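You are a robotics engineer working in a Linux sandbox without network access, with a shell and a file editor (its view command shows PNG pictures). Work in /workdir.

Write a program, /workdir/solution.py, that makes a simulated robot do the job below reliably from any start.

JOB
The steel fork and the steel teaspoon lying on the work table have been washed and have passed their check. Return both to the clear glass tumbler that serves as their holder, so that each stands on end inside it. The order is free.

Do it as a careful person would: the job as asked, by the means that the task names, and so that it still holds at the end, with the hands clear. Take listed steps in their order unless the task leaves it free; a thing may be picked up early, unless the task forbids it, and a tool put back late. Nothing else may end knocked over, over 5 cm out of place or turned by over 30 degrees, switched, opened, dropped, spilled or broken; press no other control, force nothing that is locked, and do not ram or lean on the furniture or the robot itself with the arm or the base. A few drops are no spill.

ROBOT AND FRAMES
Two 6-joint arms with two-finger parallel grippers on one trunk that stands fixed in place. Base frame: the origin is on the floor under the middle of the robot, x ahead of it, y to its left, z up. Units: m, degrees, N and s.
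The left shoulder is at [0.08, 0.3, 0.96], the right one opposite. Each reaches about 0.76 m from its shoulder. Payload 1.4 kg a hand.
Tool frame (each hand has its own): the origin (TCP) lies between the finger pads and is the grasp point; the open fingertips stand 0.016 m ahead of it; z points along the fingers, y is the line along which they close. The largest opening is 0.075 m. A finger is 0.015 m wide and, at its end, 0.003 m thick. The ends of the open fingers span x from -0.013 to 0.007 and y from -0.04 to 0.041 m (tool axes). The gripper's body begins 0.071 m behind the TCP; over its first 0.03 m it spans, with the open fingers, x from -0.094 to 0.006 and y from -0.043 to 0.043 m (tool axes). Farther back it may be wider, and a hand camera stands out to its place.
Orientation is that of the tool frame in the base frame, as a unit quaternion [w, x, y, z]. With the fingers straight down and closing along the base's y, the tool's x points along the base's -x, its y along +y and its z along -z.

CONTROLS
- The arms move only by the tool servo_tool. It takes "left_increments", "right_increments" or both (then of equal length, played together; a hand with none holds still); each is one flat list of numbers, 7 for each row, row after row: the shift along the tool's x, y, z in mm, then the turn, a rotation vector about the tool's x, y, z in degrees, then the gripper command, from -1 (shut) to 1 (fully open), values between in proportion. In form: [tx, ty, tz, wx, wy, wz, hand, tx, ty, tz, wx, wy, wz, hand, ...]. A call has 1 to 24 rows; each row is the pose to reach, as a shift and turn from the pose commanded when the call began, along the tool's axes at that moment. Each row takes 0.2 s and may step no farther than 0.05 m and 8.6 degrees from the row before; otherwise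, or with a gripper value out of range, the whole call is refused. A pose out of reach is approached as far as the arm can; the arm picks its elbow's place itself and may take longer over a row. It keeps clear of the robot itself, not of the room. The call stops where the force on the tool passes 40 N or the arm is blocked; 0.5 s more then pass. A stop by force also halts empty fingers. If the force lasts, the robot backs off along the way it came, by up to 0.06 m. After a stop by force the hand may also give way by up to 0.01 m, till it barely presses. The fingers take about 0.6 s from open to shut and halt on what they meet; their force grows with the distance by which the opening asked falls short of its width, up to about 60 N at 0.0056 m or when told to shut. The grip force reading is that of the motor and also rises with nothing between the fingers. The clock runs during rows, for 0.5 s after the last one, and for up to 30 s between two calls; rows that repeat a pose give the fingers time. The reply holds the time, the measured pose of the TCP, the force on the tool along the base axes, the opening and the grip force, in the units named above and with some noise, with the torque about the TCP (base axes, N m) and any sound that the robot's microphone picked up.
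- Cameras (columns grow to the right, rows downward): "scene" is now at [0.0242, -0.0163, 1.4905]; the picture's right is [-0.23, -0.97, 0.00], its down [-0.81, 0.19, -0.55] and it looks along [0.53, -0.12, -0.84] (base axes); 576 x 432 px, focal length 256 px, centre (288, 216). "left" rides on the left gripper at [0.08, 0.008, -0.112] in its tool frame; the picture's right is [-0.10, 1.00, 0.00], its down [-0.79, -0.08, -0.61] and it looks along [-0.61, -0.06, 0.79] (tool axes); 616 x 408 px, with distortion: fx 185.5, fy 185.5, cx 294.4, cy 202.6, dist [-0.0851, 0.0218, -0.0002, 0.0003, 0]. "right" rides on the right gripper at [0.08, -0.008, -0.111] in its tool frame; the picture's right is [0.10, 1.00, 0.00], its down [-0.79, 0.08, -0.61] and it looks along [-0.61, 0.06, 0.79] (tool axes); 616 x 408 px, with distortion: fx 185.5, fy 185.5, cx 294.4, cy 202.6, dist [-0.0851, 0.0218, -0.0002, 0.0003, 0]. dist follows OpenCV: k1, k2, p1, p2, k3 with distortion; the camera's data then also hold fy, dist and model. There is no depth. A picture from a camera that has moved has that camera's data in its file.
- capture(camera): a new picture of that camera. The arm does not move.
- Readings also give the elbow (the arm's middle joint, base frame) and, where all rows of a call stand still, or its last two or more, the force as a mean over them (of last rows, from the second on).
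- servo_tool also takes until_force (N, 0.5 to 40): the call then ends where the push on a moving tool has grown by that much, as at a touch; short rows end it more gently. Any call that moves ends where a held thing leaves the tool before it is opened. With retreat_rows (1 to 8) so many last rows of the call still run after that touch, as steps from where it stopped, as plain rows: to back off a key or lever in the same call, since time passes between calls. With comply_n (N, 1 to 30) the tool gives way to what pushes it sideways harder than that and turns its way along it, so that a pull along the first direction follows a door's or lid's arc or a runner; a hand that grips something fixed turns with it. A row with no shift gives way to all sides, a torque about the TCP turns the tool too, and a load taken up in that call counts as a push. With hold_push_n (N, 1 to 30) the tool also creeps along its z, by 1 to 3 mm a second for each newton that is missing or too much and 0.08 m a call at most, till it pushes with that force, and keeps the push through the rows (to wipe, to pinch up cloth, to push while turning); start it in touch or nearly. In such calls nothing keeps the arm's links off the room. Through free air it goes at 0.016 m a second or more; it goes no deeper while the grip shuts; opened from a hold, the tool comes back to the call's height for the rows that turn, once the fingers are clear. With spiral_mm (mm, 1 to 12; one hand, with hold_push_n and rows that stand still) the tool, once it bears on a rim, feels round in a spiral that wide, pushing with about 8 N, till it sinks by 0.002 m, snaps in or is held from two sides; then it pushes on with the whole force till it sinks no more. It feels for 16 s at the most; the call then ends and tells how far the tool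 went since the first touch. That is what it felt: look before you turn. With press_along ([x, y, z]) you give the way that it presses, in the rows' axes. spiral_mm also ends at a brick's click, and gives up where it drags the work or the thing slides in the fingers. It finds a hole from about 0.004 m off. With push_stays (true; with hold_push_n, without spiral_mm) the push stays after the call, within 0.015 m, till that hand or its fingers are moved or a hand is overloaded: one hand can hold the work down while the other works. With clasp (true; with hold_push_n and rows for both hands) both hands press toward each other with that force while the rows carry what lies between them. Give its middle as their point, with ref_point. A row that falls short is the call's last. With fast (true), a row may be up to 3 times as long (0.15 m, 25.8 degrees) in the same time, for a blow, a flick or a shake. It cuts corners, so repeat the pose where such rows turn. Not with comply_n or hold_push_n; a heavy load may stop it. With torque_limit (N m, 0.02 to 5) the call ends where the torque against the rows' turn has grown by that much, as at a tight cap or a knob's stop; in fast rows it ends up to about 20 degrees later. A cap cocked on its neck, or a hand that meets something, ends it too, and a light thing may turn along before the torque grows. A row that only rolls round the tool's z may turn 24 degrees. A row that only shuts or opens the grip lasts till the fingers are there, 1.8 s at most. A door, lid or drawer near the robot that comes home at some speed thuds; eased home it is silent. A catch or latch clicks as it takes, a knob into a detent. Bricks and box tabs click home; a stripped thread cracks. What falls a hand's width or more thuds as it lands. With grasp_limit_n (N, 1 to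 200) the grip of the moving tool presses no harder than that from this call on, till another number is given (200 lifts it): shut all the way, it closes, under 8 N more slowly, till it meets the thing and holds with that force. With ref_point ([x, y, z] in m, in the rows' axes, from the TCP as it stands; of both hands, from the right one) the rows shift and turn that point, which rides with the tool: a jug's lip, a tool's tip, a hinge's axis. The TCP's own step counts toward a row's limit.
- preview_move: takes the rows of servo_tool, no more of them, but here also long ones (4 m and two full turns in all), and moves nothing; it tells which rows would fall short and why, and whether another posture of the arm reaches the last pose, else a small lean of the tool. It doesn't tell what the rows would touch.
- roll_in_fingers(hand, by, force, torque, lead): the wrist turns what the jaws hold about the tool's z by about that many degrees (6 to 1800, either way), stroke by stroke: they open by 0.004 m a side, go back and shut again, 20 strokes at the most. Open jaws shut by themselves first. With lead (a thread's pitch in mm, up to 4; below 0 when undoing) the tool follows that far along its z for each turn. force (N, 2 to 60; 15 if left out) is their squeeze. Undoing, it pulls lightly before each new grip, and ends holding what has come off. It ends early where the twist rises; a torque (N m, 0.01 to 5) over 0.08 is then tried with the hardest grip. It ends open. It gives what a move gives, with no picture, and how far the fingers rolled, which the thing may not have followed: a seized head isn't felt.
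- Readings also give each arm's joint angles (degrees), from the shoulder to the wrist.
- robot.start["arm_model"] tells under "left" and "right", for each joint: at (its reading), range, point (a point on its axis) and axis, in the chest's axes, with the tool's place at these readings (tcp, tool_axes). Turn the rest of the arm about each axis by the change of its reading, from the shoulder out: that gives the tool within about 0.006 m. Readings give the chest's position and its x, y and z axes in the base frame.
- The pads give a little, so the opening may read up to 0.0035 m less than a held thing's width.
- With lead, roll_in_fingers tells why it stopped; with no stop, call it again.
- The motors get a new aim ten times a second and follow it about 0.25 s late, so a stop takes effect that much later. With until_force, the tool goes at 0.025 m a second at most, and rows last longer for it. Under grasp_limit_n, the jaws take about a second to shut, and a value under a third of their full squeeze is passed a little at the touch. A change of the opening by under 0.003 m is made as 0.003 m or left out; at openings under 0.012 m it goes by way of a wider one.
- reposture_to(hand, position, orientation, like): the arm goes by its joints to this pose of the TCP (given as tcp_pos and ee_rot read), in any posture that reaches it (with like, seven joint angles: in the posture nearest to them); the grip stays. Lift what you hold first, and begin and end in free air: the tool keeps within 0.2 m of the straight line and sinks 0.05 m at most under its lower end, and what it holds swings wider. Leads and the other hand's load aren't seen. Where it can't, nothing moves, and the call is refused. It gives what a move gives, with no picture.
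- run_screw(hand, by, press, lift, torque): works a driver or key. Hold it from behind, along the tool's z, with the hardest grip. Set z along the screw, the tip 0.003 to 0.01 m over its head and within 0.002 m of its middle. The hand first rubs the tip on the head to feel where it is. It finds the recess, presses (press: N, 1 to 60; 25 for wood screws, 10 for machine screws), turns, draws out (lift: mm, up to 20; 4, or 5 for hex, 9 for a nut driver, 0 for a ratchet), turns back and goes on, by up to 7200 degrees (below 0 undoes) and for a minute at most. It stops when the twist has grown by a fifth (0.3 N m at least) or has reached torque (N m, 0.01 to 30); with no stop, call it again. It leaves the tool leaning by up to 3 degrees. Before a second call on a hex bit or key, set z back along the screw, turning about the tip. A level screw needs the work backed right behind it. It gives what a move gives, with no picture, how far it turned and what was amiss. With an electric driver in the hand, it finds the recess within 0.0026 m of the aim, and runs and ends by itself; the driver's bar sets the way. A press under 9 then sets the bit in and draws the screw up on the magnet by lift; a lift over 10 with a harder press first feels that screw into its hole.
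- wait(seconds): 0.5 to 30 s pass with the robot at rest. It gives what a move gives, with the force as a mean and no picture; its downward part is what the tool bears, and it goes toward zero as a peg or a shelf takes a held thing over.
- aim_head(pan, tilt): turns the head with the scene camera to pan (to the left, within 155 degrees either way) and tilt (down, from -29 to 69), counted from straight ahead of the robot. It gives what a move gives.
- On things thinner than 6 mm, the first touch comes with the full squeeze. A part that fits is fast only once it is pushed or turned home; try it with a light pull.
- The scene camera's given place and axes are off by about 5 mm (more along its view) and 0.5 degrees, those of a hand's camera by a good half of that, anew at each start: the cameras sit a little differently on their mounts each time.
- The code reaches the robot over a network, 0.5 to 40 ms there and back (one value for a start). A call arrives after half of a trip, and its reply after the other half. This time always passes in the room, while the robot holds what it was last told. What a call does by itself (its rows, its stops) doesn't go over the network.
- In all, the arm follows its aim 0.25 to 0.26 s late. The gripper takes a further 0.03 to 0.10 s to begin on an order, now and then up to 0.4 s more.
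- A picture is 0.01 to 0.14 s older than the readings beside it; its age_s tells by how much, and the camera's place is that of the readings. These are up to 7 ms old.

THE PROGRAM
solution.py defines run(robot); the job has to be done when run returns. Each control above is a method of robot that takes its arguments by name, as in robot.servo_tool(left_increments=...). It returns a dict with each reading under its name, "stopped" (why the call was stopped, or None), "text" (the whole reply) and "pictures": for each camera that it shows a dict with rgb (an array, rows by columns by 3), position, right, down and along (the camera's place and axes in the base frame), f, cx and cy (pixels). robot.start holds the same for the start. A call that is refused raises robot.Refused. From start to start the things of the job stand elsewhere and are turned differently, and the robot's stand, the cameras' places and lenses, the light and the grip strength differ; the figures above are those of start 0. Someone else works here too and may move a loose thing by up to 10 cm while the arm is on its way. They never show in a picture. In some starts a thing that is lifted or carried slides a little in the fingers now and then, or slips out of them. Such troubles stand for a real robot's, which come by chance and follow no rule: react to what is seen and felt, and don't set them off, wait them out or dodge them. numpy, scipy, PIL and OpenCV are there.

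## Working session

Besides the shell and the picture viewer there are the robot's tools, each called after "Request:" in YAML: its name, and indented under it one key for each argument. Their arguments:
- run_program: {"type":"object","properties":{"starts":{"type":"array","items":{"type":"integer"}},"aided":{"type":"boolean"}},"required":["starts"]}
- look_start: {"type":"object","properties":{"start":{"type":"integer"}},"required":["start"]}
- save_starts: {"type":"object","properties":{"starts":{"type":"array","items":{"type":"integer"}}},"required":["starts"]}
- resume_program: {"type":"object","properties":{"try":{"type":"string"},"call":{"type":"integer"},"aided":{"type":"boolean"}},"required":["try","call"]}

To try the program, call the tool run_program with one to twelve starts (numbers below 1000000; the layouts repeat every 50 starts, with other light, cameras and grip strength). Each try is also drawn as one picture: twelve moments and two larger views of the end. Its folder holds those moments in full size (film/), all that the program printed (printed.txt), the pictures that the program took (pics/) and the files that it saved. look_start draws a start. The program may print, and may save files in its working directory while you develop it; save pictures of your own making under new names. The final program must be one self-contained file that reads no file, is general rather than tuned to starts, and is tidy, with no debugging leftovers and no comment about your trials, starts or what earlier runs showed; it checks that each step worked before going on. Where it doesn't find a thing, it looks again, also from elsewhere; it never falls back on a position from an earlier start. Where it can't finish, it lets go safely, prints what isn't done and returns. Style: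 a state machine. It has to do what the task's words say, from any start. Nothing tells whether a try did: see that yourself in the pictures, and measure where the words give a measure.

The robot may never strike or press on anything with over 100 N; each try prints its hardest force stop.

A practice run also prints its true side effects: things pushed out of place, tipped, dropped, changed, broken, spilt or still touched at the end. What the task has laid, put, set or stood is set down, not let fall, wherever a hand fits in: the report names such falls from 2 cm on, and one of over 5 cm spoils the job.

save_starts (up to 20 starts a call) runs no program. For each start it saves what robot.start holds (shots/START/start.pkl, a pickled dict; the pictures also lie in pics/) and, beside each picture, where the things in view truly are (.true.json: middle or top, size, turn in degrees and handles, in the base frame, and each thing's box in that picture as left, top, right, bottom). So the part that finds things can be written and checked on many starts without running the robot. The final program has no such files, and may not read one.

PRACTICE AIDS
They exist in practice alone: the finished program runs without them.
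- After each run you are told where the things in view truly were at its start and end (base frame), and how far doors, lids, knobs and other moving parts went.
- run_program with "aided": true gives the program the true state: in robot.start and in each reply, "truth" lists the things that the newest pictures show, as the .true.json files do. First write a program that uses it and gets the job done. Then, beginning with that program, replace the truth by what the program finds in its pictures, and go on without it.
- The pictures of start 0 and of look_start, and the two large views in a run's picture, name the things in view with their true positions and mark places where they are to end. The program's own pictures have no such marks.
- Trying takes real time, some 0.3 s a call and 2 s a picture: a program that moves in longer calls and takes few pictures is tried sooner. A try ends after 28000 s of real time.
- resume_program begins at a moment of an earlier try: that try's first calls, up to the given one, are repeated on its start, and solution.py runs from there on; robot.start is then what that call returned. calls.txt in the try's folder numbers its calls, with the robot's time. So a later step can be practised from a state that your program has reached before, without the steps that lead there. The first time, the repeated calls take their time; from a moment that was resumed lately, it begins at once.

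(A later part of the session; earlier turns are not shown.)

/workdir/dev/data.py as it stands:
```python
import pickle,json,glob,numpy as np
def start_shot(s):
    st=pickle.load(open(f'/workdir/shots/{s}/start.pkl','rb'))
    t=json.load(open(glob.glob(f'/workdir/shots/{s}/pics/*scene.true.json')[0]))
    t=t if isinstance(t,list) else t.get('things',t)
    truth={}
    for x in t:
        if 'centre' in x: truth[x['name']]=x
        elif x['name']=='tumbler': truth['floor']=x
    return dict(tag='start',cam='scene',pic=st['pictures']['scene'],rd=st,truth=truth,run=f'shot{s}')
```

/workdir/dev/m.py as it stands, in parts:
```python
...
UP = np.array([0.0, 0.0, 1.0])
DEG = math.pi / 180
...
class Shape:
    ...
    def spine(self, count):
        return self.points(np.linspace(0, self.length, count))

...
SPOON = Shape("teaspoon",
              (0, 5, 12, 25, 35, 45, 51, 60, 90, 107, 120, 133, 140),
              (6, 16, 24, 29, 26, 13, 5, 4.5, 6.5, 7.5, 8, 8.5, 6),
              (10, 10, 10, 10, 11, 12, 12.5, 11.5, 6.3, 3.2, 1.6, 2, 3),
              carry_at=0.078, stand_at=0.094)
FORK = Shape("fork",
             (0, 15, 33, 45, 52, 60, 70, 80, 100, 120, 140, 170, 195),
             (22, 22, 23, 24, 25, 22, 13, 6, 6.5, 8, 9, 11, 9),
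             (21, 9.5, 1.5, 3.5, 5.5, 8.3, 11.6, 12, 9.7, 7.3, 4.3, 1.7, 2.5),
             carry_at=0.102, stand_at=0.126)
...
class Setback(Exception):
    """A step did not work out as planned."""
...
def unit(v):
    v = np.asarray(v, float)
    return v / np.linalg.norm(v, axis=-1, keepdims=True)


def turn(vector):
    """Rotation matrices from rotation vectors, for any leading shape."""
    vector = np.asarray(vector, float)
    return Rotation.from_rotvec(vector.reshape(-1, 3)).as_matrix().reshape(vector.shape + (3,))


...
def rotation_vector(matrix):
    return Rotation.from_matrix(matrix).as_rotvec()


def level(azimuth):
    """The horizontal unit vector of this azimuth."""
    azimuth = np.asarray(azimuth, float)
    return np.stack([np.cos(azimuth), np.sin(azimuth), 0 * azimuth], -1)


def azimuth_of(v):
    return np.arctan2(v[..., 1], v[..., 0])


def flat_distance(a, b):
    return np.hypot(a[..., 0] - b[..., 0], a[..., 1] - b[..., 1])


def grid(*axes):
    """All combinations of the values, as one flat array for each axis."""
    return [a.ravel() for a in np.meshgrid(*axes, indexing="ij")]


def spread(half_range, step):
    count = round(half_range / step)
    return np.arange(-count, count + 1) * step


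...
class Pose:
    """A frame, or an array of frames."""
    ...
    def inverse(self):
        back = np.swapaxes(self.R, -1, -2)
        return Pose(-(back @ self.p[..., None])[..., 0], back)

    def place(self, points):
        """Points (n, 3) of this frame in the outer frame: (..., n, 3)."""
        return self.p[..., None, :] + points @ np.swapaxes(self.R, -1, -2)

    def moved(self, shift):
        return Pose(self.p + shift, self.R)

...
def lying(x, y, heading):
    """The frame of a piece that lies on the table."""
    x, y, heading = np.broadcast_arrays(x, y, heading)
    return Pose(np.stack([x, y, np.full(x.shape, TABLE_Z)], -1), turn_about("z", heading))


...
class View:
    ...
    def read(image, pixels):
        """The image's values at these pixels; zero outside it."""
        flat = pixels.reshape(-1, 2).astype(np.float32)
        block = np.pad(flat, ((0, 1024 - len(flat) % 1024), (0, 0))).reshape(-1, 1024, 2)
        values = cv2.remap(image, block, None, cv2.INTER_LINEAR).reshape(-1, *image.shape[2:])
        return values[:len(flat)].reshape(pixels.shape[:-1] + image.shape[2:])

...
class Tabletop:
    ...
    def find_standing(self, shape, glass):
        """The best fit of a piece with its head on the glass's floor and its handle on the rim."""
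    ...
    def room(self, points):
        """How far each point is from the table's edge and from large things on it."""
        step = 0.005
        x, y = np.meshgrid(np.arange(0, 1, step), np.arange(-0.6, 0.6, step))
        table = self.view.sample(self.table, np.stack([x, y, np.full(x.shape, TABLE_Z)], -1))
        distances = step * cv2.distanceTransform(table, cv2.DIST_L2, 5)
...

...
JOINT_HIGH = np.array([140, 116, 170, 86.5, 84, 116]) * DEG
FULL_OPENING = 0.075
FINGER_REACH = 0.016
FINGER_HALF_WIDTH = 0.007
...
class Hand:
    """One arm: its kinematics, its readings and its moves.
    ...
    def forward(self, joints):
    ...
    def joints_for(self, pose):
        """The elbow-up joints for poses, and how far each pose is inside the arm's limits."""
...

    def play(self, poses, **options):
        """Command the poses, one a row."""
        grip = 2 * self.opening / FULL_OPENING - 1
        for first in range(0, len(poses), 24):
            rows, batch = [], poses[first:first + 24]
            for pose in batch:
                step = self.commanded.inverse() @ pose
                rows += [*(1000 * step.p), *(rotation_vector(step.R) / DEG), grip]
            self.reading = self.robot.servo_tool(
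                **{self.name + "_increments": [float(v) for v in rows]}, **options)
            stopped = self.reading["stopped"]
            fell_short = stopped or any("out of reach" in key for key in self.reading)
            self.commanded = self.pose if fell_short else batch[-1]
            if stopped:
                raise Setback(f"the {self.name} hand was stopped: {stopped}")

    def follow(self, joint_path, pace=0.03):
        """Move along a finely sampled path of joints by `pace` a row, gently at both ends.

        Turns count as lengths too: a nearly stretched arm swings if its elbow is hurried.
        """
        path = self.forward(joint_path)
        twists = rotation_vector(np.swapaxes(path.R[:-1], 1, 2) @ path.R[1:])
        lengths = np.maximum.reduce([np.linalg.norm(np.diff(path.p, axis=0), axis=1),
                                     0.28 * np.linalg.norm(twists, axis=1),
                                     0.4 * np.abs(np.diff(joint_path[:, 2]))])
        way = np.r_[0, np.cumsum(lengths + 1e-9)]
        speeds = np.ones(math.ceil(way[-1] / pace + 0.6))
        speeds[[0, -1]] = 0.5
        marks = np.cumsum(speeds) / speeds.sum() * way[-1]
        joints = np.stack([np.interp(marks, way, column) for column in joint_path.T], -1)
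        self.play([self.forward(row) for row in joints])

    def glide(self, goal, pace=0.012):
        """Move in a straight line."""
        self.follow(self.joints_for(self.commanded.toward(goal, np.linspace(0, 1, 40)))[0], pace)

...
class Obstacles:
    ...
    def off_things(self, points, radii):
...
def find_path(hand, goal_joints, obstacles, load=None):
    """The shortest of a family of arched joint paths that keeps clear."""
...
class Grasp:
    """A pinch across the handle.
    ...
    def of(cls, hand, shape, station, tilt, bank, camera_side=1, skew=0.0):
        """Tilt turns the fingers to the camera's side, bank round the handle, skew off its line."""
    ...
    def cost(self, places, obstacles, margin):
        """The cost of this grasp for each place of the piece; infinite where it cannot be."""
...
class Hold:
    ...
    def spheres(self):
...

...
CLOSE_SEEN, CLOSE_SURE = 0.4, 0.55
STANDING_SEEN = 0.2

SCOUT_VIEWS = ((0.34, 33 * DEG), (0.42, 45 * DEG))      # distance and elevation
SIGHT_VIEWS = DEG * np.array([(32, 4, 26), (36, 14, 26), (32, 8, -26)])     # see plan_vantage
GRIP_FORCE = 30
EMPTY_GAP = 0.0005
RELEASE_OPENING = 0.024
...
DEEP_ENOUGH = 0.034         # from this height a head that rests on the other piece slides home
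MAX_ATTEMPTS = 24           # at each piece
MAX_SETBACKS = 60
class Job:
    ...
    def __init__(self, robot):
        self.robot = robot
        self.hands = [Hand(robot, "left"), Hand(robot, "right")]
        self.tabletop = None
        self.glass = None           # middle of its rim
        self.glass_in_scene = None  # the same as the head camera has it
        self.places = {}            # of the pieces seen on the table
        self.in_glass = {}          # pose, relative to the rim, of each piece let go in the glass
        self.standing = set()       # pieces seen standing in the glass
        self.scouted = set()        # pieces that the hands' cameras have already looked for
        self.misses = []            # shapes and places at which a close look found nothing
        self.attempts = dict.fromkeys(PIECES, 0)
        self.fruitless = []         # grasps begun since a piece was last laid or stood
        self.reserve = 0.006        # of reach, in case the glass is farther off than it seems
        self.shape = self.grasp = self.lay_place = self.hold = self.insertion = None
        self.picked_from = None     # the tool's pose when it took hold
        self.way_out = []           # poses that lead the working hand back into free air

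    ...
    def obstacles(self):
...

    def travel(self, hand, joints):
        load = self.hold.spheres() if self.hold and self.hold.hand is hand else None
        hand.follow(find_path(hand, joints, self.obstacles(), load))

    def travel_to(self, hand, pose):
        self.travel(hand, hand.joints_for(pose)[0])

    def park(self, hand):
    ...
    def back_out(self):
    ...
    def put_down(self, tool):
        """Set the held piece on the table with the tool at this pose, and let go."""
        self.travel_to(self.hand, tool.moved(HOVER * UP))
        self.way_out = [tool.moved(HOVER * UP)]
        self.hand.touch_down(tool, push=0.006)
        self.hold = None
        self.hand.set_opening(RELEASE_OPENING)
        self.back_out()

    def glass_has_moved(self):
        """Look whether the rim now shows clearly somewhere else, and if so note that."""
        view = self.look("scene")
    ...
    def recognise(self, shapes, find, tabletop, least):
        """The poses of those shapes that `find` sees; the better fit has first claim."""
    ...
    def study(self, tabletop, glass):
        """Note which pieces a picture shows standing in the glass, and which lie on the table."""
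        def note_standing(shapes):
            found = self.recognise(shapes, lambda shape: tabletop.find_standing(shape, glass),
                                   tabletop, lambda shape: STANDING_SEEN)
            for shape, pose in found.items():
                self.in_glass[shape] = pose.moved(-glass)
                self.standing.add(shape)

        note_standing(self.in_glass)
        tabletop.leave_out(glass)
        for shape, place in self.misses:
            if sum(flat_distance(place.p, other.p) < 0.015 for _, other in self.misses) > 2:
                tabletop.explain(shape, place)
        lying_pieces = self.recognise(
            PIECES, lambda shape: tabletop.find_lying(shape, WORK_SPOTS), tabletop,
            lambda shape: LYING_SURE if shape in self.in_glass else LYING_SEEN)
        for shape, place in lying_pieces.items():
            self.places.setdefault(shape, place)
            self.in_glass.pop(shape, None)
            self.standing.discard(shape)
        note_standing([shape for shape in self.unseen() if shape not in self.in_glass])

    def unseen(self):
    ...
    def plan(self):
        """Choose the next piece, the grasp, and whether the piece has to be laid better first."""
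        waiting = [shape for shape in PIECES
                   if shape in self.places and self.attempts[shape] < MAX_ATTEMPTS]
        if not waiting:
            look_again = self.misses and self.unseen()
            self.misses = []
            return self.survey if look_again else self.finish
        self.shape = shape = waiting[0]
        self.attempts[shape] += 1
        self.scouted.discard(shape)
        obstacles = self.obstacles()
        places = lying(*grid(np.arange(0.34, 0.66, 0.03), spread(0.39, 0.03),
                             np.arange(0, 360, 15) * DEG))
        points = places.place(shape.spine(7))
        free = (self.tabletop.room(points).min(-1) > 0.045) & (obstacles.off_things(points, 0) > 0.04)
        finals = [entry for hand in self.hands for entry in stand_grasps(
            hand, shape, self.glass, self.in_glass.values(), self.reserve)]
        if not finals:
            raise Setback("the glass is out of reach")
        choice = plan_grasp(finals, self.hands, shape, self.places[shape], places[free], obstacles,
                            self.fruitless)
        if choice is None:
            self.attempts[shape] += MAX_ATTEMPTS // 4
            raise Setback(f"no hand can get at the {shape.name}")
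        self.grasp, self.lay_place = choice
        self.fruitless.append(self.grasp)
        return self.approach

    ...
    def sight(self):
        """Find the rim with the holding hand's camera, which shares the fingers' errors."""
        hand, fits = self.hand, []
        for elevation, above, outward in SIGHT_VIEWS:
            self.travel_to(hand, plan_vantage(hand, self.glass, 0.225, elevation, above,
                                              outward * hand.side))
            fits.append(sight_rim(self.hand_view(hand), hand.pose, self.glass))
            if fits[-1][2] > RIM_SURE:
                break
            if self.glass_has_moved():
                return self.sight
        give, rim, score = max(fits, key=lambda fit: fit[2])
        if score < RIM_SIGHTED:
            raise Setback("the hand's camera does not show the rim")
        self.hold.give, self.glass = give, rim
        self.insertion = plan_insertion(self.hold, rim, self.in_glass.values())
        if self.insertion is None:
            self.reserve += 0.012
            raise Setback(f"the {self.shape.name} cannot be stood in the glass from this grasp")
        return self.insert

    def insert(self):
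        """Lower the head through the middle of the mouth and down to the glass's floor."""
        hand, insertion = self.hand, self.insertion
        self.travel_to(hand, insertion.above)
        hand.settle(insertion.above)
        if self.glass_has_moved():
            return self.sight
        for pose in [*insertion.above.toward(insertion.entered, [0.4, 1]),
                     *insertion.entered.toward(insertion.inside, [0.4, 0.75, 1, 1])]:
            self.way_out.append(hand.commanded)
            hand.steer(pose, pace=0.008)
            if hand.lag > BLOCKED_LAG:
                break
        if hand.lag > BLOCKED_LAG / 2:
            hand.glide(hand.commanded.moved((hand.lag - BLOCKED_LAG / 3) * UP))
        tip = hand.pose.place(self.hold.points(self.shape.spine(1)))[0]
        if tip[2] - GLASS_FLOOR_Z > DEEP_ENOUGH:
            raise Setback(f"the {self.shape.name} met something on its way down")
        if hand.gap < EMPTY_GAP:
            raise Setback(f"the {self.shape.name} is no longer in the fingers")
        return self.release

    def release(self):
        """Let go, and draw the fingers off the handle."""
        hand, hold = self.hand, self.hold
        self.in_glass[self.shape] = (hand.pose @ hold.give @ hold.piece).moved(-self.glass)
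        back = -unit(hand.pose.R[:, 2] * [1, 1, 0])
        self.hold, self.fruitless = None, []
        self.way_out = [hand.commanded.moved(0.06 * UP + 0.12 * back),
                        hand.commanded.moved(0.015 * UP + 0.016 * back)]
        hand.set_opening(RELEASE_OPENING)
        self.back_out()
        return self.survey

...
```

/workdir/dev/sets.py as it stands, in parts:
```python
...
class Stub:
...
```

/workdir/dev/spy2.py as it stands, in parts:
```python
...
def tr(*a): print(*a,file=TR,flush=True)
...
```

```bash
cd /workdir; python dev/ins.py runs/023_start83 114 124; sed -n 114,124p runs/023_start83/calls_log.txt | cut -c1-330; tail -qn1 runs/02[0-3]*/trace.txt runs/019*/trace.txt | cut -c1-200
```

```text
114 l d [ 0. -0. -2.] q [47.8 51.5 60.6] rows 5 tcp [-186.  173.    7.] pitch 67 F [ 1. -0.  1.] w 2.0 g [ 0.749 -0.029] | t c [15.  4. 56.] tilt 55 z [0.907, 1.029]
115 l d [-1.  0. 42.] q [51.1 36.8 72.6] rows 11 tcp [-187.  174.   44.] pitch 67 F [-0.  0. -1.] w 2.0 g [ 0.749 -0.029] | t c [15.  4. 56.] tilt 55 z [0.907, 1.029] | f c [-201.  156.   35.] tilt 78 z [0.928, 0.966]
116 l d [-260.  -84.   15.] q [46.2 36.1 27.7] rows 15 tcp [-144.  -36.  199.] pitch 20 F [-7.  6. -5.] w 2.0 g [ 0.749 -0.029] | t c [15.  4. 56.] tilt 55 z [0.907, 1.029] | f c [-159.  -44.  198.] tilt 95 z [1.03, 1.189]
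119 l d [-14.  30.  -4.] q [47.3 29.5 40.8] rows 3 tcp [-161.  -14.  194.] pitch 27 F [ 8. -5.  3.] w 2.0 g [ 0.749 -0.029] | t c [15.  4. 56.] tilt 55 z [0.907, 1.029] | f c [-178.  -22.  190.] tilt 96 z [1.03, 1.174]
121 l d [105.  78.  86.] q [ 77.2  19.4 -26.1] rows 16 tcp [  0. -12. 176.] pitch -19 F [ 7. -3. -3.] w 2.0 g [ 0.749 -0.029] | t c [15.  4. 56.] tilt 55 z [0.907, 1.029] | f c [-35. -11. 285.] tilt 95 z [1.099, 1.296]
122 l d [-250.  165.  -33.] q [53.9 36.2  6.6] rows 19 tcp [-38.  40. 193.] pitch 7 F [-12.   5.  -3.] w 0.0 g [ 0.749 -0.029] | t c [15.  4. 56.] tilt 55 z [0.907, 1.029] | f c [13. -3. 77.] tilt 176 z [0.971, 1.006]
123 l d [0. 0. 0.] q [55.  35.6  7.6] rows 4 tcp [-37.  39. 181.] pitch 8 F [-5.  3. -1.] w 24.0 g [ 0.749 -0.029] | t c [15.  4. 56.] tilt 55 z [0.907, 1.029] | f c [13. -3. 77.] tilt 176 z [0.971, 1.006]
124 l d [-491.  -87.  433.] q [-24.  106.6  56.3] rows 24 tcp [-491.  517.  171.] pitch 49 F [3. 1. 2.] w 24.0 g [ 0.749 -0.029] | t c [15.  4. 56.] tilt 55 z [0.907, 1.029] | f c [13. -3. 77.] tilt 176 z [0.971, 1.006]
114 left 5 194.7 [0.5632, 0.1436, 0.9188] [0.9, -0.5, 1.4] 0.002 30.8 None [] [('f', [0.552, 0.125, 0.912], -148.0, 79, [0.893, 0.93]), ('t', [0.764, -0.025, 0.968], -135.0, 55, [0.907, 1.029])] [0.749, -0.029, 0.912]
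115 left 11 197.5 [0.5616, 0.1445, 0.9558] [-0.2, 0.0, -0.7] 0.002 31.6 None [] [('f', [0.548, 0.127, 0.947], -148.0, 78, [0.928, 0.966]), ('t', [0.764, -0.025, 0.968], -135.0, 55, [0.907, 1.029])] [0.749, -0.029, 0.912]
116 left 15 201.2 [0.6051, -0.0651, 1.1113] [-7.3, 6.0, -5.3] 0.002 30.8 None [] [('f', [0.59, -0.073, 1.11], 138.0, 95, [1.03, 1.189]), ('t', [0.764, -0.025, 0.968], -135.0, 55, [0.907, 1.029])] [0.749, -0.029, 0.912]
117 capture {'camera': 'left'}
118 capture {'camera': 'scene'}
119 left 3 202.6 [0.5877, -0.0427, 1.1056] [8.3, -5.1, 3.4] 0.002 30.5 None [] [('f', [0.571, -0.051, 1.102], 128.0, 96, [1.03, 1.174]), ('t', [0.764, -0.025, 0.968], -135.0, 55, [0.907, 1.029])] [0.749, -0.029, 0.912]
120 capture {'camera': 'left'}
121 left 16 207.1 [0.7492, -0.0413, 1.088] [7.2, -2.9, -2.8] 0.002 31.0 stopped in row 16 (left hand): the arm was blocked; the commanded pose is now the measured one [] [('f', [0.714, -0.04, 1.197], 11.0, 95, [1.099, 1.296]), ('t', [0.764, -0.025, 0.968], -135.0, 55, [0.907, 1.029])] [0.749, -0.029, 0.912]
122 left 19 209.5 [0.7111, 0.0106, 1.105] [-11.7, 5.0, -2.9] 0.0 38.7 stopped in row 7 (left hand): the held thing left the tool; the commanded pose is now the measured one [] [('f', [0.762, -0.032, 0.989], 168.0, 176, [0.971, 1.006]), ('t', [0.764, -0.025, 0.968], -135.0, 55, [0.907, 1.029])] [0.749, -0.029, 0.912]
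123 left 4 211.0 [0.7124, 0.01, 1.0932] [-5.2, 3.0, -0.7] 0.024 0.1 None [] [('f', [0.762, -0.032, 0.989], 168.0, 176, [0.971, 1.006]), ('t', [0.764, -0.025, 0.968], -135.0, 55, [0.907, 1.029])] [0.749, -0.029, 0.912]
124 left 24 216.4 [0.2577, 0.4879, 1.0826] [3.0, 1.1, 2.3] 0.024 0.1 None [] [('f', [0.762, -0.032, 0.989], 168.0, 176, [0.971, 1.006]), ('t', [0.764, -0.025, 0.968], -135.0, 55, [0.907, 1.029])] [0.749, -0.029, 0.912]
END 91 176.2 [('fork', array([29, 11, -2]), [0.902, 1.079], 58), ('teaspoon', array([ 29,   0, -16]), [0.906, 1.045], 71)]
END 136 266.0 [('fork', array([ 28, -13,  -2]), [0.902, 1.078], 58), ('teaspoon', array([ 28,  -6, -17]), [0.905, 1.045], 73)]
END 201 389.6 [('fork', array([25,  4,  3]), [0.903, 1.087], 63), ('teaspoon', array([ 27,   8, -16]), [0.908, 1.044], 68)]
END 69 108.5 [('fork', array([ 24, -19,  -2]), [0.902, 1.079], 58), ('teaspoon', array([ 23,  23, -13]), [0.909, 1.049], 76)]
END 97 165.4 [('fork', array([ 29, -12,   0]), [0.902, 1.082], 60), ('teaspoon', array([ 10, -14, -23]), [0.906, 1.031], 56)]
END 74 131.8 [('fork', array([ 30, -11,  -1]), [0.902, 1.08], 59), ('teaspoon', array([ 10,   8, -25]), [0.906, 1.028], 54)]
END 63 103.1 [('fork', array([ 25, -18,  -2]), [0.902, 1.078], 58), ('teaspoon', array([ 28,  -8, -16]), [0.906, 1.046], 77)]
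END 85 159.2 [('fork', array([ 25, -20,   0]), [0.902, 1.082], 59), ('teaspoon', array([ 27,   0, -18]), [0.905, 1.043], 76)]
END 69 121.4 [('fork', array([ 27, -15,  -2]), [0.902, 1.078], 58), ('teaspoon', array([ 28,  -8, -17]), [0.905, 1.045], 74)]
END 74 140.2 [('fork', array([ 29, -12,  -1]), [0.902, 1.08], 58), ('teaspoon', array([ 29,  -3, -16]), [0.906, 1.046], 72)]
END 67 123.1 [('fork', array([ 27, -15,  -2]), [0.902, 1.079], 58), ('teaspoon', array([ 30,  13, -12]), [0.909, 1.05], 77)]
END 68 127.6 [('fork', array([ 21, -23,  -2]), [0.902, 1.079], 58), ('teaspoon', array([ 25, -15, -16]), [0.906, 1.046], 73)]
END 174 332.5 [('fork', array([27, 10,  0]), [0.902, 1.082], 60), ('teaspoon', array([ 25,   9, -18]), [0.905, 1.043], 75)]
END 78 138.4 [('fork', array([ 26, -17,  -2]), [0.902, 1.078], 58), ('teaspoon', array([ 27, -10, -17]), [0.906, 1.045], 73)]
END 400 981.3 [('fork', array([-185,  221,  -83]), [0.89, 0.928], 99), ('teaspoon', array([ 12,   5, -25]), [0.907, 1.028], 54)]
END 160 270.6 [('fork', array([31, -6, -2]), [0.902, 1.079], 58), ('teaspoon', array([ 29,   1, -15]), [0.907, 1.047], 86)]
END 79 149.5 [('fork', array([23, 19, -1]), [0.902, 1.079], 58), ('teaspoon', array([ 24,  15, -17]), [0.905, 1.045], 74)]
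END 64 122.4 [('fork', array([ 28, -14,  -2]), [0.902, 1.078], 58), ('teaspoon', array([ 28,  -8, -17]), [0.906, 1.045], 72)]
END 68 111.9 [('fork', array([ 28, -13,  -2]), [0.902, 1.079], 58), ('teaspoon', array([ 28,  -8, -16]), [0.906, 1.046], 72)]
END 101 160.3 [('fork', array([ 30, -10,  -2]), [0.902, 1.078], 58), ('teaspoon', array([ 29,  -4, -17]), [0.906, 1.045], 72)]
END 114 209.5 [('fork', array([30, -7, -1]), [0.902, 1.079], 58), ('teaspoon', array([  26, -179,  -85]), [0.9, 0.914], 0)]
END 88 162.1 [('fork', array([ 28, -13,  -2]), [0.902, 1.078], 58), ('teaspoon', array([ 29,  -5, -17]), [0.906, 1.045], 72)]
END 161 290.2 [('fork', array([ 28, -13,  -2]), [0.902, 1.078], 58), ('teaspoon', array([ 28,  -7, -17]), [0.906, 1.045], 73)]
END 88 156.5 [('fork', array([ 27, -15,  -2]), [0.902, 1.078], 58), ('teaspoon', array([ 28,  -8, -17]), [0.906, 1.045], 73)]
END 353 684.0 [('fork', array([-6, 28,  2]), [0.903, 1.086], 61), ('teaspoon', array([ -4,  23, -20]), [0.904, 1.04], 71)]
END 102 184.5 [('fork', array([ 15, -27,  -2]), [0.902, 1.079], 58), ('teaspoon', array([ 21, -15, -18]), [0.905, 1.043], 75)]
END 144 242.2 [('fork', array([ 26, -17,  -1]), [0.902, 1.079], 58), ('teaspoon', array([ 29,   0, -16]), [0.906, 1.046], 77)]
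END 88 152.5 [('fork', array([27, -7,  0]), [0.902, 1.082], 60), ('teaspoon', array([ 28,  -3, -18]), [0.906, 1.043], 69)]
END 90 167.7 [('fork', array([ 29, -10,  -2]), [0.902, 1.078], 58), ('teaspoon', array([ 29,  -3, -17]), [0.906, 1.045], 72)]
END 140 245.0 [('fork', array([30, -9, -2]), [0.902, 1.078], 58), ('teaspoon', array([ 18,  27, -12]), [0.91, 1.05], 77)]
END 128 209.5 [('fork', array([ 25, -19,  -1]), [0.902, 1.079], 58), ('teaspoon', array([ 28,  -1, -17]), [0.906, 1.045], 82)]
END 127 218.4 [('fork', array([13, -3, -3]), [0.971, 1.006], 176), ('teaspoon', array([ 15,   4, -24]), [0.907, 1.029], 55)]
END 91 167.2 [('fork', array([ 23, -21,  -2]), [0.902, 1.078], 58), ('teaspoon', array([ 26, -14, -16]), [0.906, 1.045], 72)]
END 107 179.4 [('fork', array([ 29, -11,  -2]), [0.902, 1.078], 58), ('teaspoon', array([ 14, -20, -19]), [0.904, 1.041], 76)]
END 119 209.1 [('fork', array([23, 24,  1]), [0.902, 1.083], 60), ('teaspoon', array([ 21,   2, -21]), [0.904, 1.038], 68)]
END 66 105.2 [('fork', array([ 23, -20,  -2]), [0.902, 1.078], 58), ('teaspoon', array([ 25, -14, -17]), [0.906, 1.045], 72)]
END 85 138.8 [('fork', array([30, -7, -2]), [0.902, 1.078], 58), ('teaspoon', array([ 28,   6, -16]), [0.906, 1.046], 80)]
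END 67 117.8 [('fork', array([ 29, -12,  -2]), [0.902, 1.079], 58), ('teaspoon', array([ 30,  -4, -15]), [0.907, 1.047], 73)]
END 120 213.4 [('fork', array([ 27, -15,  -2]), [0.902, 1.079], 58), ('teaspoon', array([ 27, -11, -17]), [0.906, 1.045], 73)]
END 83 142.2 [('fork', array([ 27, -11,   0]), [0.902, 1.082], 60), ('teaspoon', array([ 27, -10, -17]), [0.906, 1.044], 70)]
END 113 184.4 [('fork', array([ 17, -27,  -1]), [0.902, 1.081], 59), ('teaspoon', array([ 25,   8, -19]), [0.905, 1.042], 74)]
END 121 210.1 [('fork', array([ 29, -13,  -2]), [0.902, 1.078], 58), ('teaspoon', array([ 29,  -5, -17]), [0.905, 1.045], 76)]
END 82 138.9 [('fork', array([30, -6, -1]), [0.902, 1.079], 58), ('teaspoon', array([ 29,  -2, -16]), [0.906, 1.046], 74)]
END 64 105.6 [('fork', array([ 29, -13,  -1]), [0.902, 1.08], 59), ('teaspoon', array([  9,   9, -25]), [0.907, 1.028], 54)]
END 285 578.5 [('fork', array([-330,   82,  -81]), [0.9, 0.922], 0), ('teaspoon', array([ 13,   3, -24]), [0.906, 1.029], 54)]
END 93 161.7 [('fork', array([25, 19, -1]), [0.902, 1.08], 59), ('teaspoon', array([ 21,  -8, -20]), [0.904, 1.04], 79)]
```

View /workdir/runs/023_start83/film.png

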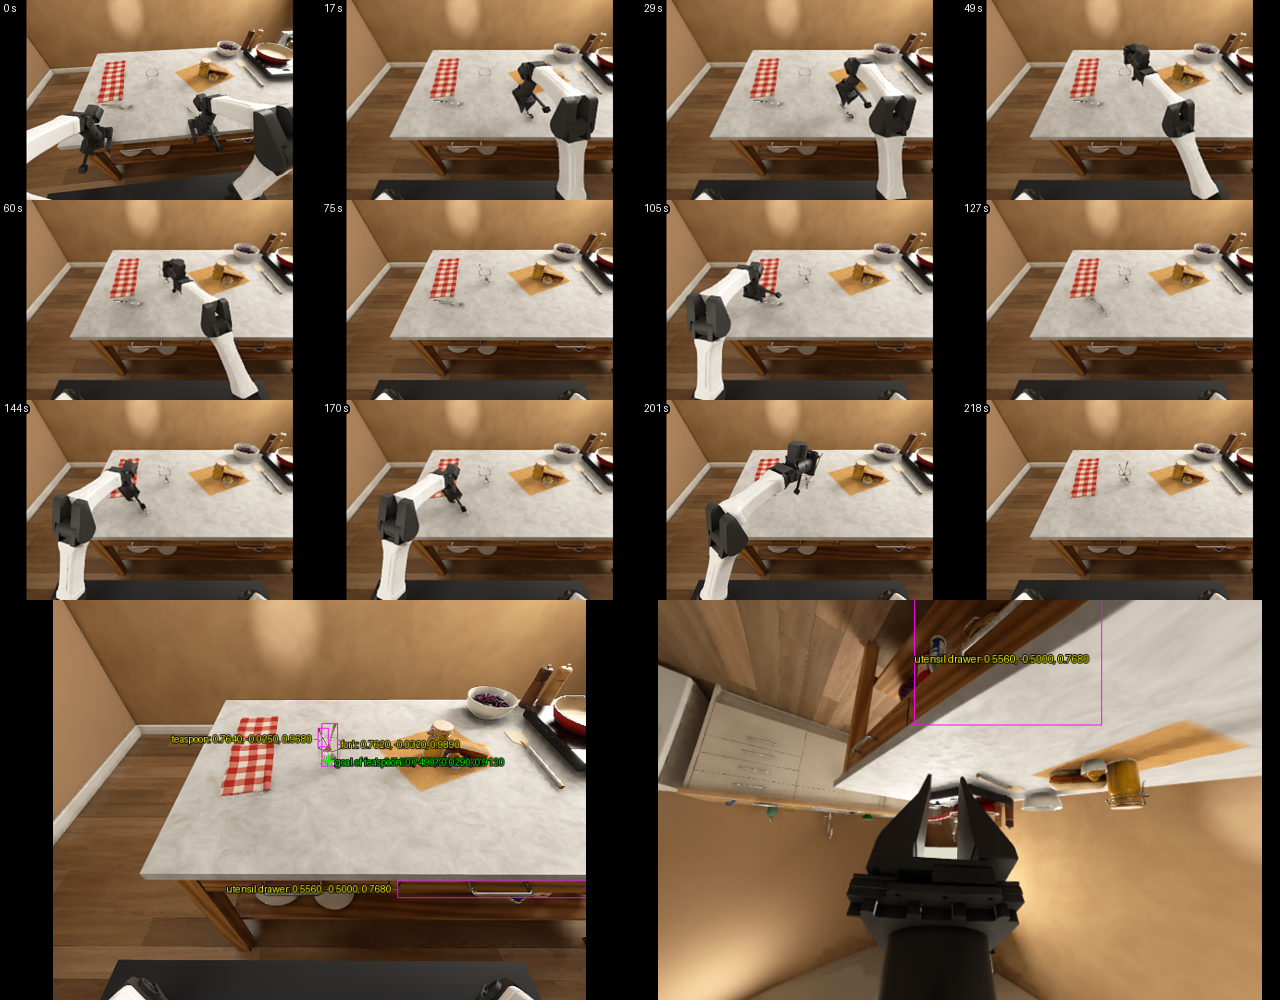

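```bash
cd /workdir/dev; cat > t43.py <<'E'
from sets import *
run=sys.argv[1]; N=int(sys.argv[2]); name=sys.argv[3]
L=[x for x in pickle.load(open('/workdir/'+run+'/log.pkl','rb')) if x[0]!='mark']
h=Hand(Stub(L[0][2]),name); cmd=h.pose
for n,(k,kw,r) in enumerate(L):
    if k=='servo_tool' and name+'_increments' in kw:
        rows=np.reshape(kw[name+'_increments'],(-1,7)); P=cmd@Pose(rows[:,:3]/1000,turn(rows[:,3:6]*DEG)); h.reading=r
        if n==N:
            q,sp=h.joints_for(P); print(np.c_[P.p,q/DEG,sp*1000].round(3)); print(r['text']); print(r['time']-L[n-1][2]['time'])
        cmd=h.pose if r['stopped'] or any('out of reach' in a for a in r) else P[-1]
E
python t43.py runs/023_start83 121 left; grep -h "^insert" ../runs/02*/trace.txt ../runs/019*/trace.txt | awk '{print $NF}' | sort -n | tr '\n' ' '; grep -c "blocked" ../runs/0[12]*/trace.txt | grep -v ":0"
```

```text
[[  0.586  -0.041   1.107 -29.616  45.738  32.087  39.53  -14.758   7.648   6.585]
 [  0.588  -0.041   1.11  -29.558  43.794  36.241  35.803 -14.516   7.522   9.898]
 [  0.594  -0.041   1.112 -29.438  42.244  40.394  30.806 -14.026   7.268  13.875]
 [  0.603  -0.042   1.115 -29.247  41.153  44.548  24.325 -13.245   6.862  18.513]
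 [  0.618  -0.043   1.118 -28.955  40.725  48.696  15.721 -12.048   6.241  23.796]
 [  0.636  -0.044   1.123 -28.594  41.29   51.876   6.244 -10.566   5.472  28.283]
 [  0.653  -0.044   1.127 -28.219  42.734  53.635  -2.653  -9.03    4.675  30.926]
 [  0.669  -0.043   1.132 -27.833  44.969  54.115 -11.024  -7.447   3.853  31.668]
 [  0.685  -0.041   1.135 -27.436  48.018  53.28  -18.853  -5.816   3.006  30.384]
 [  0.7    -0.038   1.138 -27.024  52.022  50.9   -26.048  -4.128   2.13   26.866]
 [  0.714  -0.035   1.138 -26.637  56.769  46.904 -31.749  -2.542   1.307  21.433]
 [  0.723  -0.033   1.136 -26.377  60.781  42.75  -34.698  -1.477   0.754  16.424]
 [  0.73   -0.032   1.132 -26.2    64.257  38.596 -35.919  -0.749   0.376  12.072]
 [  0.736  -0.032   1.128 -26.085  67.326  34.442 -35.823  -0.28    0.133   8.381]
 [  0.74   -0.032   1.124 -26.028  70.026  30.288 -34.538  -0.044   0.01    5.358]
 [  0.742  -0.033   1.121 -26.02   71.238  28.211 -33.449  -0.013  -0.006   4.097]]
time: 207.1
left_tcp_pos: [0.7492, -0.0413, 1.088]
left_ee_rot: [0.795, 0.138, 0.561, -0.182]
left_wrist_force: [7.2, -2.9, -2.8]
left_ft_torque: [0.08, 0.11, -0.03]
left_width: 0.002
left_finger_force: 31.0
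left_joint angles: [26.3, 77.2, 0.0, 19.4, -26.1, 89.6, -0.8]
left_elbow: [0.3089, 0.1771, 1.018]
right_tcp_pos: [0.2438, -0.5176, 1.0784]
right_ee_rot: [0.344, 0.389, 0.839, -0.16]
right_wrist_force: [0.5, -0.2, 0.2]
right_ft_torque: [-0.03, 0.02, -0.02]
right_width: 0.0236
right_finger_force: 0.0
right_joint angles: [-49.8, -25.0, 0.0, 110.0, 50.3, 90.1, -0.1]
right_elbow: [0.0011, -0.2299, 1.1989]
left joints allow a turn about the tool's z of: [40.0, -30.0]
chest position: [-0.0, 0.0001, 0.9599]
chest axes: [[1.0, 0.0, 0.0], [0.0, 1.0, 0.0], [0.0, 0.0, 1.0]]
head pan, tilt: [0.0, 48.0]
stops so far: 1
stopped in row 16 (left hand): the arm was blocked; the commanded pose is now the measured one
0.1 0.1 0.1 0.2 0.2 0.3 0.3 0.3 0.4 0.4 0.4 0.4 0.4 0.5 0.5 0.5 0.5 0.5 0.5 0.5 0.5 0.6 0.6 0.6 0.6 0.6 0.6 0.7 0.7 0.7 0.8 0.8 0.8 0.8 0.8 0.8 0.8 0.8 0.8 0.9 0.9 0.9 0.9 0.9 0.9 1.0 1.0 1.1 1.1 1.1 1.2 1.2 1.2 1.2 1.2 1.3 1.4 1.4 1.4 1.4 1.5 1.5 1.5 1.5 1.8 1.8 1.8 1.8 1.9 1.9 1.9 1.9 2.0 2.0 2.2 2.3 2.3 2.4 2.6 2.8 2.8 2.9 2.9 3.4 3.7 4.2 4.3 4.3 5.1 5.1 8.4 11.8 ../runs/022_start83/trace.txt:4
../runs/023_start83/trace.txt:2Traceback (most recent call last):
  File "/workdir/dev/t43.py", line 9, in <module>
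    q,sp=h.joints_for(P); print(np.c_[P.p,q/DEG,sp*1000].round(3)); print(r['text']); print(r['time']-L[n-1][2]['time'])
                                                                                                      ~~~~~~~~~^^^^^^^^
KeyError: 'time'
```

```bash
cd /workdir; python - <<'E'
def sub(f,a,b):
    s=open(f).read(); assert s.count(a)==1,(f,a,s.count(a)); open(f,'w').write(s.replace(a,b))
A='src/30_arm.py'
s=open(A).read(); i=s.index('    def play('); j=s.index('    def glide(')
s=s[:i]+'''    def play(self, poses, **options):
        """Command the poses in one call, one a row."""
        rows, grip = [], 2 * self.opening / FULL_OPENING - 1
        for pose in poses:
            step = self.commanded.inverse() @ pose
            rows += [*(1000 * step.p), *(rotation_vector(step.R) / DEG), grip]
        self.reading = self.robot.servo_tool(
            **{self.name + "_increments": [float(v) for v in rows]}, **options)
        stopped = self.reading["stopped"]
        fell_short = stopped or any("out of reach" in key for key in self.reading)
        self.commanded = self.pose if fell_short else poses[-1]
        if stopped:
            raise Setback(f"the {self.name} hand was stopped: {stopped}")

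    def follow(self, joint_path, pace):
        """Move along a finely sampled path of joints by `pace` a row, gently at each call's ends.

        Turns count as lengths too: a nearly stretched arm swings if its joints are hurried.
        """
        path = self.forward(joint_path)
        twists = rotation_vector(np.swapaxes(path.R[:-1], 1, 2) @ path.R[1:])
        lengths = np.maximum.reduce([np.linalg.norm(np.diff(path.p, axis=0), axis=1),
                                     0.28 * np.linalg.norm(twists, axis=1),
                                     0.4 * np.abs(np.diff(joint_path[:, 1:3], axis=0)).max(1)])
        way = np.r_[0, np.cumsum(lengths + 1e-9)]
        ramp = max(2, round(pace / 0.007))
        calls = math.ceil(way[-1] / pace / (MAX_ROWS + 1 - ramp))
        row = np.arange(math.ceil(way[-1] / calls / pace + ramp - 1.4))
        speeds = np.tile(np.minimum(ramp, 1 + np.minimum(row, row[::-1])), calls)
        marks = np.cumsum(speeds) / speeds.sum() * way[-1]
        joints = np.stack([np.interp(marks, way, column) for column in joint_path.T], -1)
        for part in np.split(joints, calls):
            self.play([self.forward(angles) for angles in part])

'''+s[j:]
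open(A,'w').write(s)
sub(A,"FULL_OPENING = 0.075\n","MAX_ROWS = 24\nFULL_OPENING = 0.075\n")
J='src/50_job.py'
sub(J,'''    def travel(self, hand, joints):
        load = self.hold.spheres() if self.hold and self.hold.hand is hand else None
        hand.follow(find_path(hand, joints, self.obstacles(), load))

    def travel_to(self, hand, pose):
        self.travel(hand, hand.joints_for(pose)[0])
''','''    def travel(self, hand, joints, pace=TRAVEL_PACE):
        load = self.hold.spheres() if self.hold and self.hold.hand is hand else None
        hand.follow(find_path(hand, joints, self.obstacles(), load), pace)

    def travel_to(self, hand, pose, pace=TRAVEL_PACE):
        self.travel(hand, hand.joints_for(pose)[0], pace)
''')
sub(J,"GRIP_FORCE = 30\n","TRAVEL_PACE = 0.03\nGRIP_FORCE = 30\n")
sub(J,"        self.travel_to(hand, insertion.above)\n","        self.travel_to(hand, insertion.above, TRAVEL_PACE / 2)\n")
sub(J,"        self.reserve = 0.006        # of reach, in case the glass is farther off than it seems\n",
      "        self.caution = 1            # grows each time the glass proves farther off than it seemed\n")
sub(J,"            hand, shape, self.glass, self.in_glass.values(), self.reserve)]","            hand, shape, self.glass, self.in_glass.values(), 0.012 * self.caution - 0.006)]")
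sub(J,'''        if self.insertion is None:
            self.reserve += 0.012
''','''        if self.insertion is None or self.insertion.cost > TIGHT_INSERTION * self.caution:
            self.caution += 1
''')
sub(J,"MAX_ATTEMPTS = 24 ","TIGHT_INSERTION = 8         # cost above which another grasp is worth the trouble\nMAX_ATTEMPTS = 24 ")
sub(J,'''        self.back_out()
        if self.hold:
            self.put_down(self.picked_from)
''','''        if self.hold and not self.way_out:      # the piece may hang lower than the rim
            self.way_out = [self.hand.drawn_back(up=0.05, back=0.015)]
        self.back_out()
        if self.hold:
            self.put_down(self.picked_from)
''')
sub(J,'''        back = -unit(hand.pose.R[:, 2] * [1, 1, 0])
        self.hold, self.fruitless = None, []
        self.way_out = [hand.commanded.moved(0.06 * UP + 0.12 * back),
                        hand.commanded.moved(0.015 * UP + 0.016 * back)]
''','''        self.hold, self.fruitless = None, []
        self.way_out = [hand.drawn_back(up=0.06, back=0.12), hand.drawn_back(up=0.015, back=0.016)]
''')
sub(A,'''    def play(self''','''    def drawn_back(self, up, back):
        """The commanded pose, higher up and nearer to the shoulder."""
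        return self.commanded.moved(up * UP - back * level(azimuth_of(self.pose.p - self.base)))

    def play(self''')
sub(J,'''        def note_standing(shapes):
            found = self.recognise(shapes, lambda shape: tabletop.find_standing(shape, glass),
                                   tabletop, lambda shape: STANDING_SEEN)
''','''        def note_standing(shapes, least):
            found = self.recognise(shapes, lambda shape: tabletop.find_standing(shape, glass),
                                   tabletop, lambda shape: least)
''')
sub(J,"        note_standing(self.in_glass)\n","        note_standing(self.in_glass, STANDING_SEEN)\n")
sub(J,"        note_standing([shape for shape in self.unseen() if shape not in self.in_glass])\n","        note_standing(set(self.unseen()) - set(self.in_glass), STANDING_SURE)\n")
sub(J,"STANDING_SEEN = 0.2\n","STANDING_SEEN, STANDING_SURE = 0.2, 0.35\n")
E
cat > dev/flip.py <<'E'
class Flipper(Job):
    def plan(self):
        while self.todo:
            shape,b2=self.todo.pop(0)
            if shape not in self.places: continue
            self.shape=shape; place=self.places[shape]; ob=self.obstacles(); best=(np.inf,)
            places = lying(*grid(np.arange(0.38, 0.56, 0.03), spread(0.3, 0.03), np.arange(0, 360, 15) * DEG))
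            points = places.place(shape.spine(7)); places=places[(self.tabletop.room(points).min(-1) > 0.05) & (ob.off_things(points, 0) > 0.05)]
            for hand,side,tilt,sg in itertools.product(self.hands,(1,-1),(-30,-15,0,15),(1,-1)):
                st=shape.stand_at-0.008
                g1=Grasp.of(hand,shape,st,tilt*DEG,sg*30*DEG,side); g2=Grasp.of(hand,shape,st,tilt*DEG,sg*b2*DEG,side)
                c=g1.cost(place[None],ob,0.004)[0]+g2.cost(places,ob,0.006)+3*flat_distance(places.p,place.p)
                if c.min()<best[0]: best=(c.min(),g1,g2,places[c.argmin()])
            if best[0]<np.inf:
                _,self.grasp,self.g2,self.lay_place=best; tr('FLIP',shape.name,b2); return self.approach
        return None
    def lay(self):
        tr('flip gap',self.hand.gap)
        self.put_down((self.lay_place@self.g2.tool).moved(0.004*UP)); return self.survey
def pre(R):
    F=Flipper(R); k=int(round(R.start['left_tcp_pos'][0]*1e4))%3
    F.todo=[(FORK,(-3,-45,-45)[k]),(SPOON,(-45,-45,-3)[k])]; F.run()
    R.start=R.wait(seconds=0.5)
E
sh dev/build.sh; cat dev/m.py dev/flip.py dev/spy2.py > solution.py; python -c "import solution"
```

```text
(no output)
```

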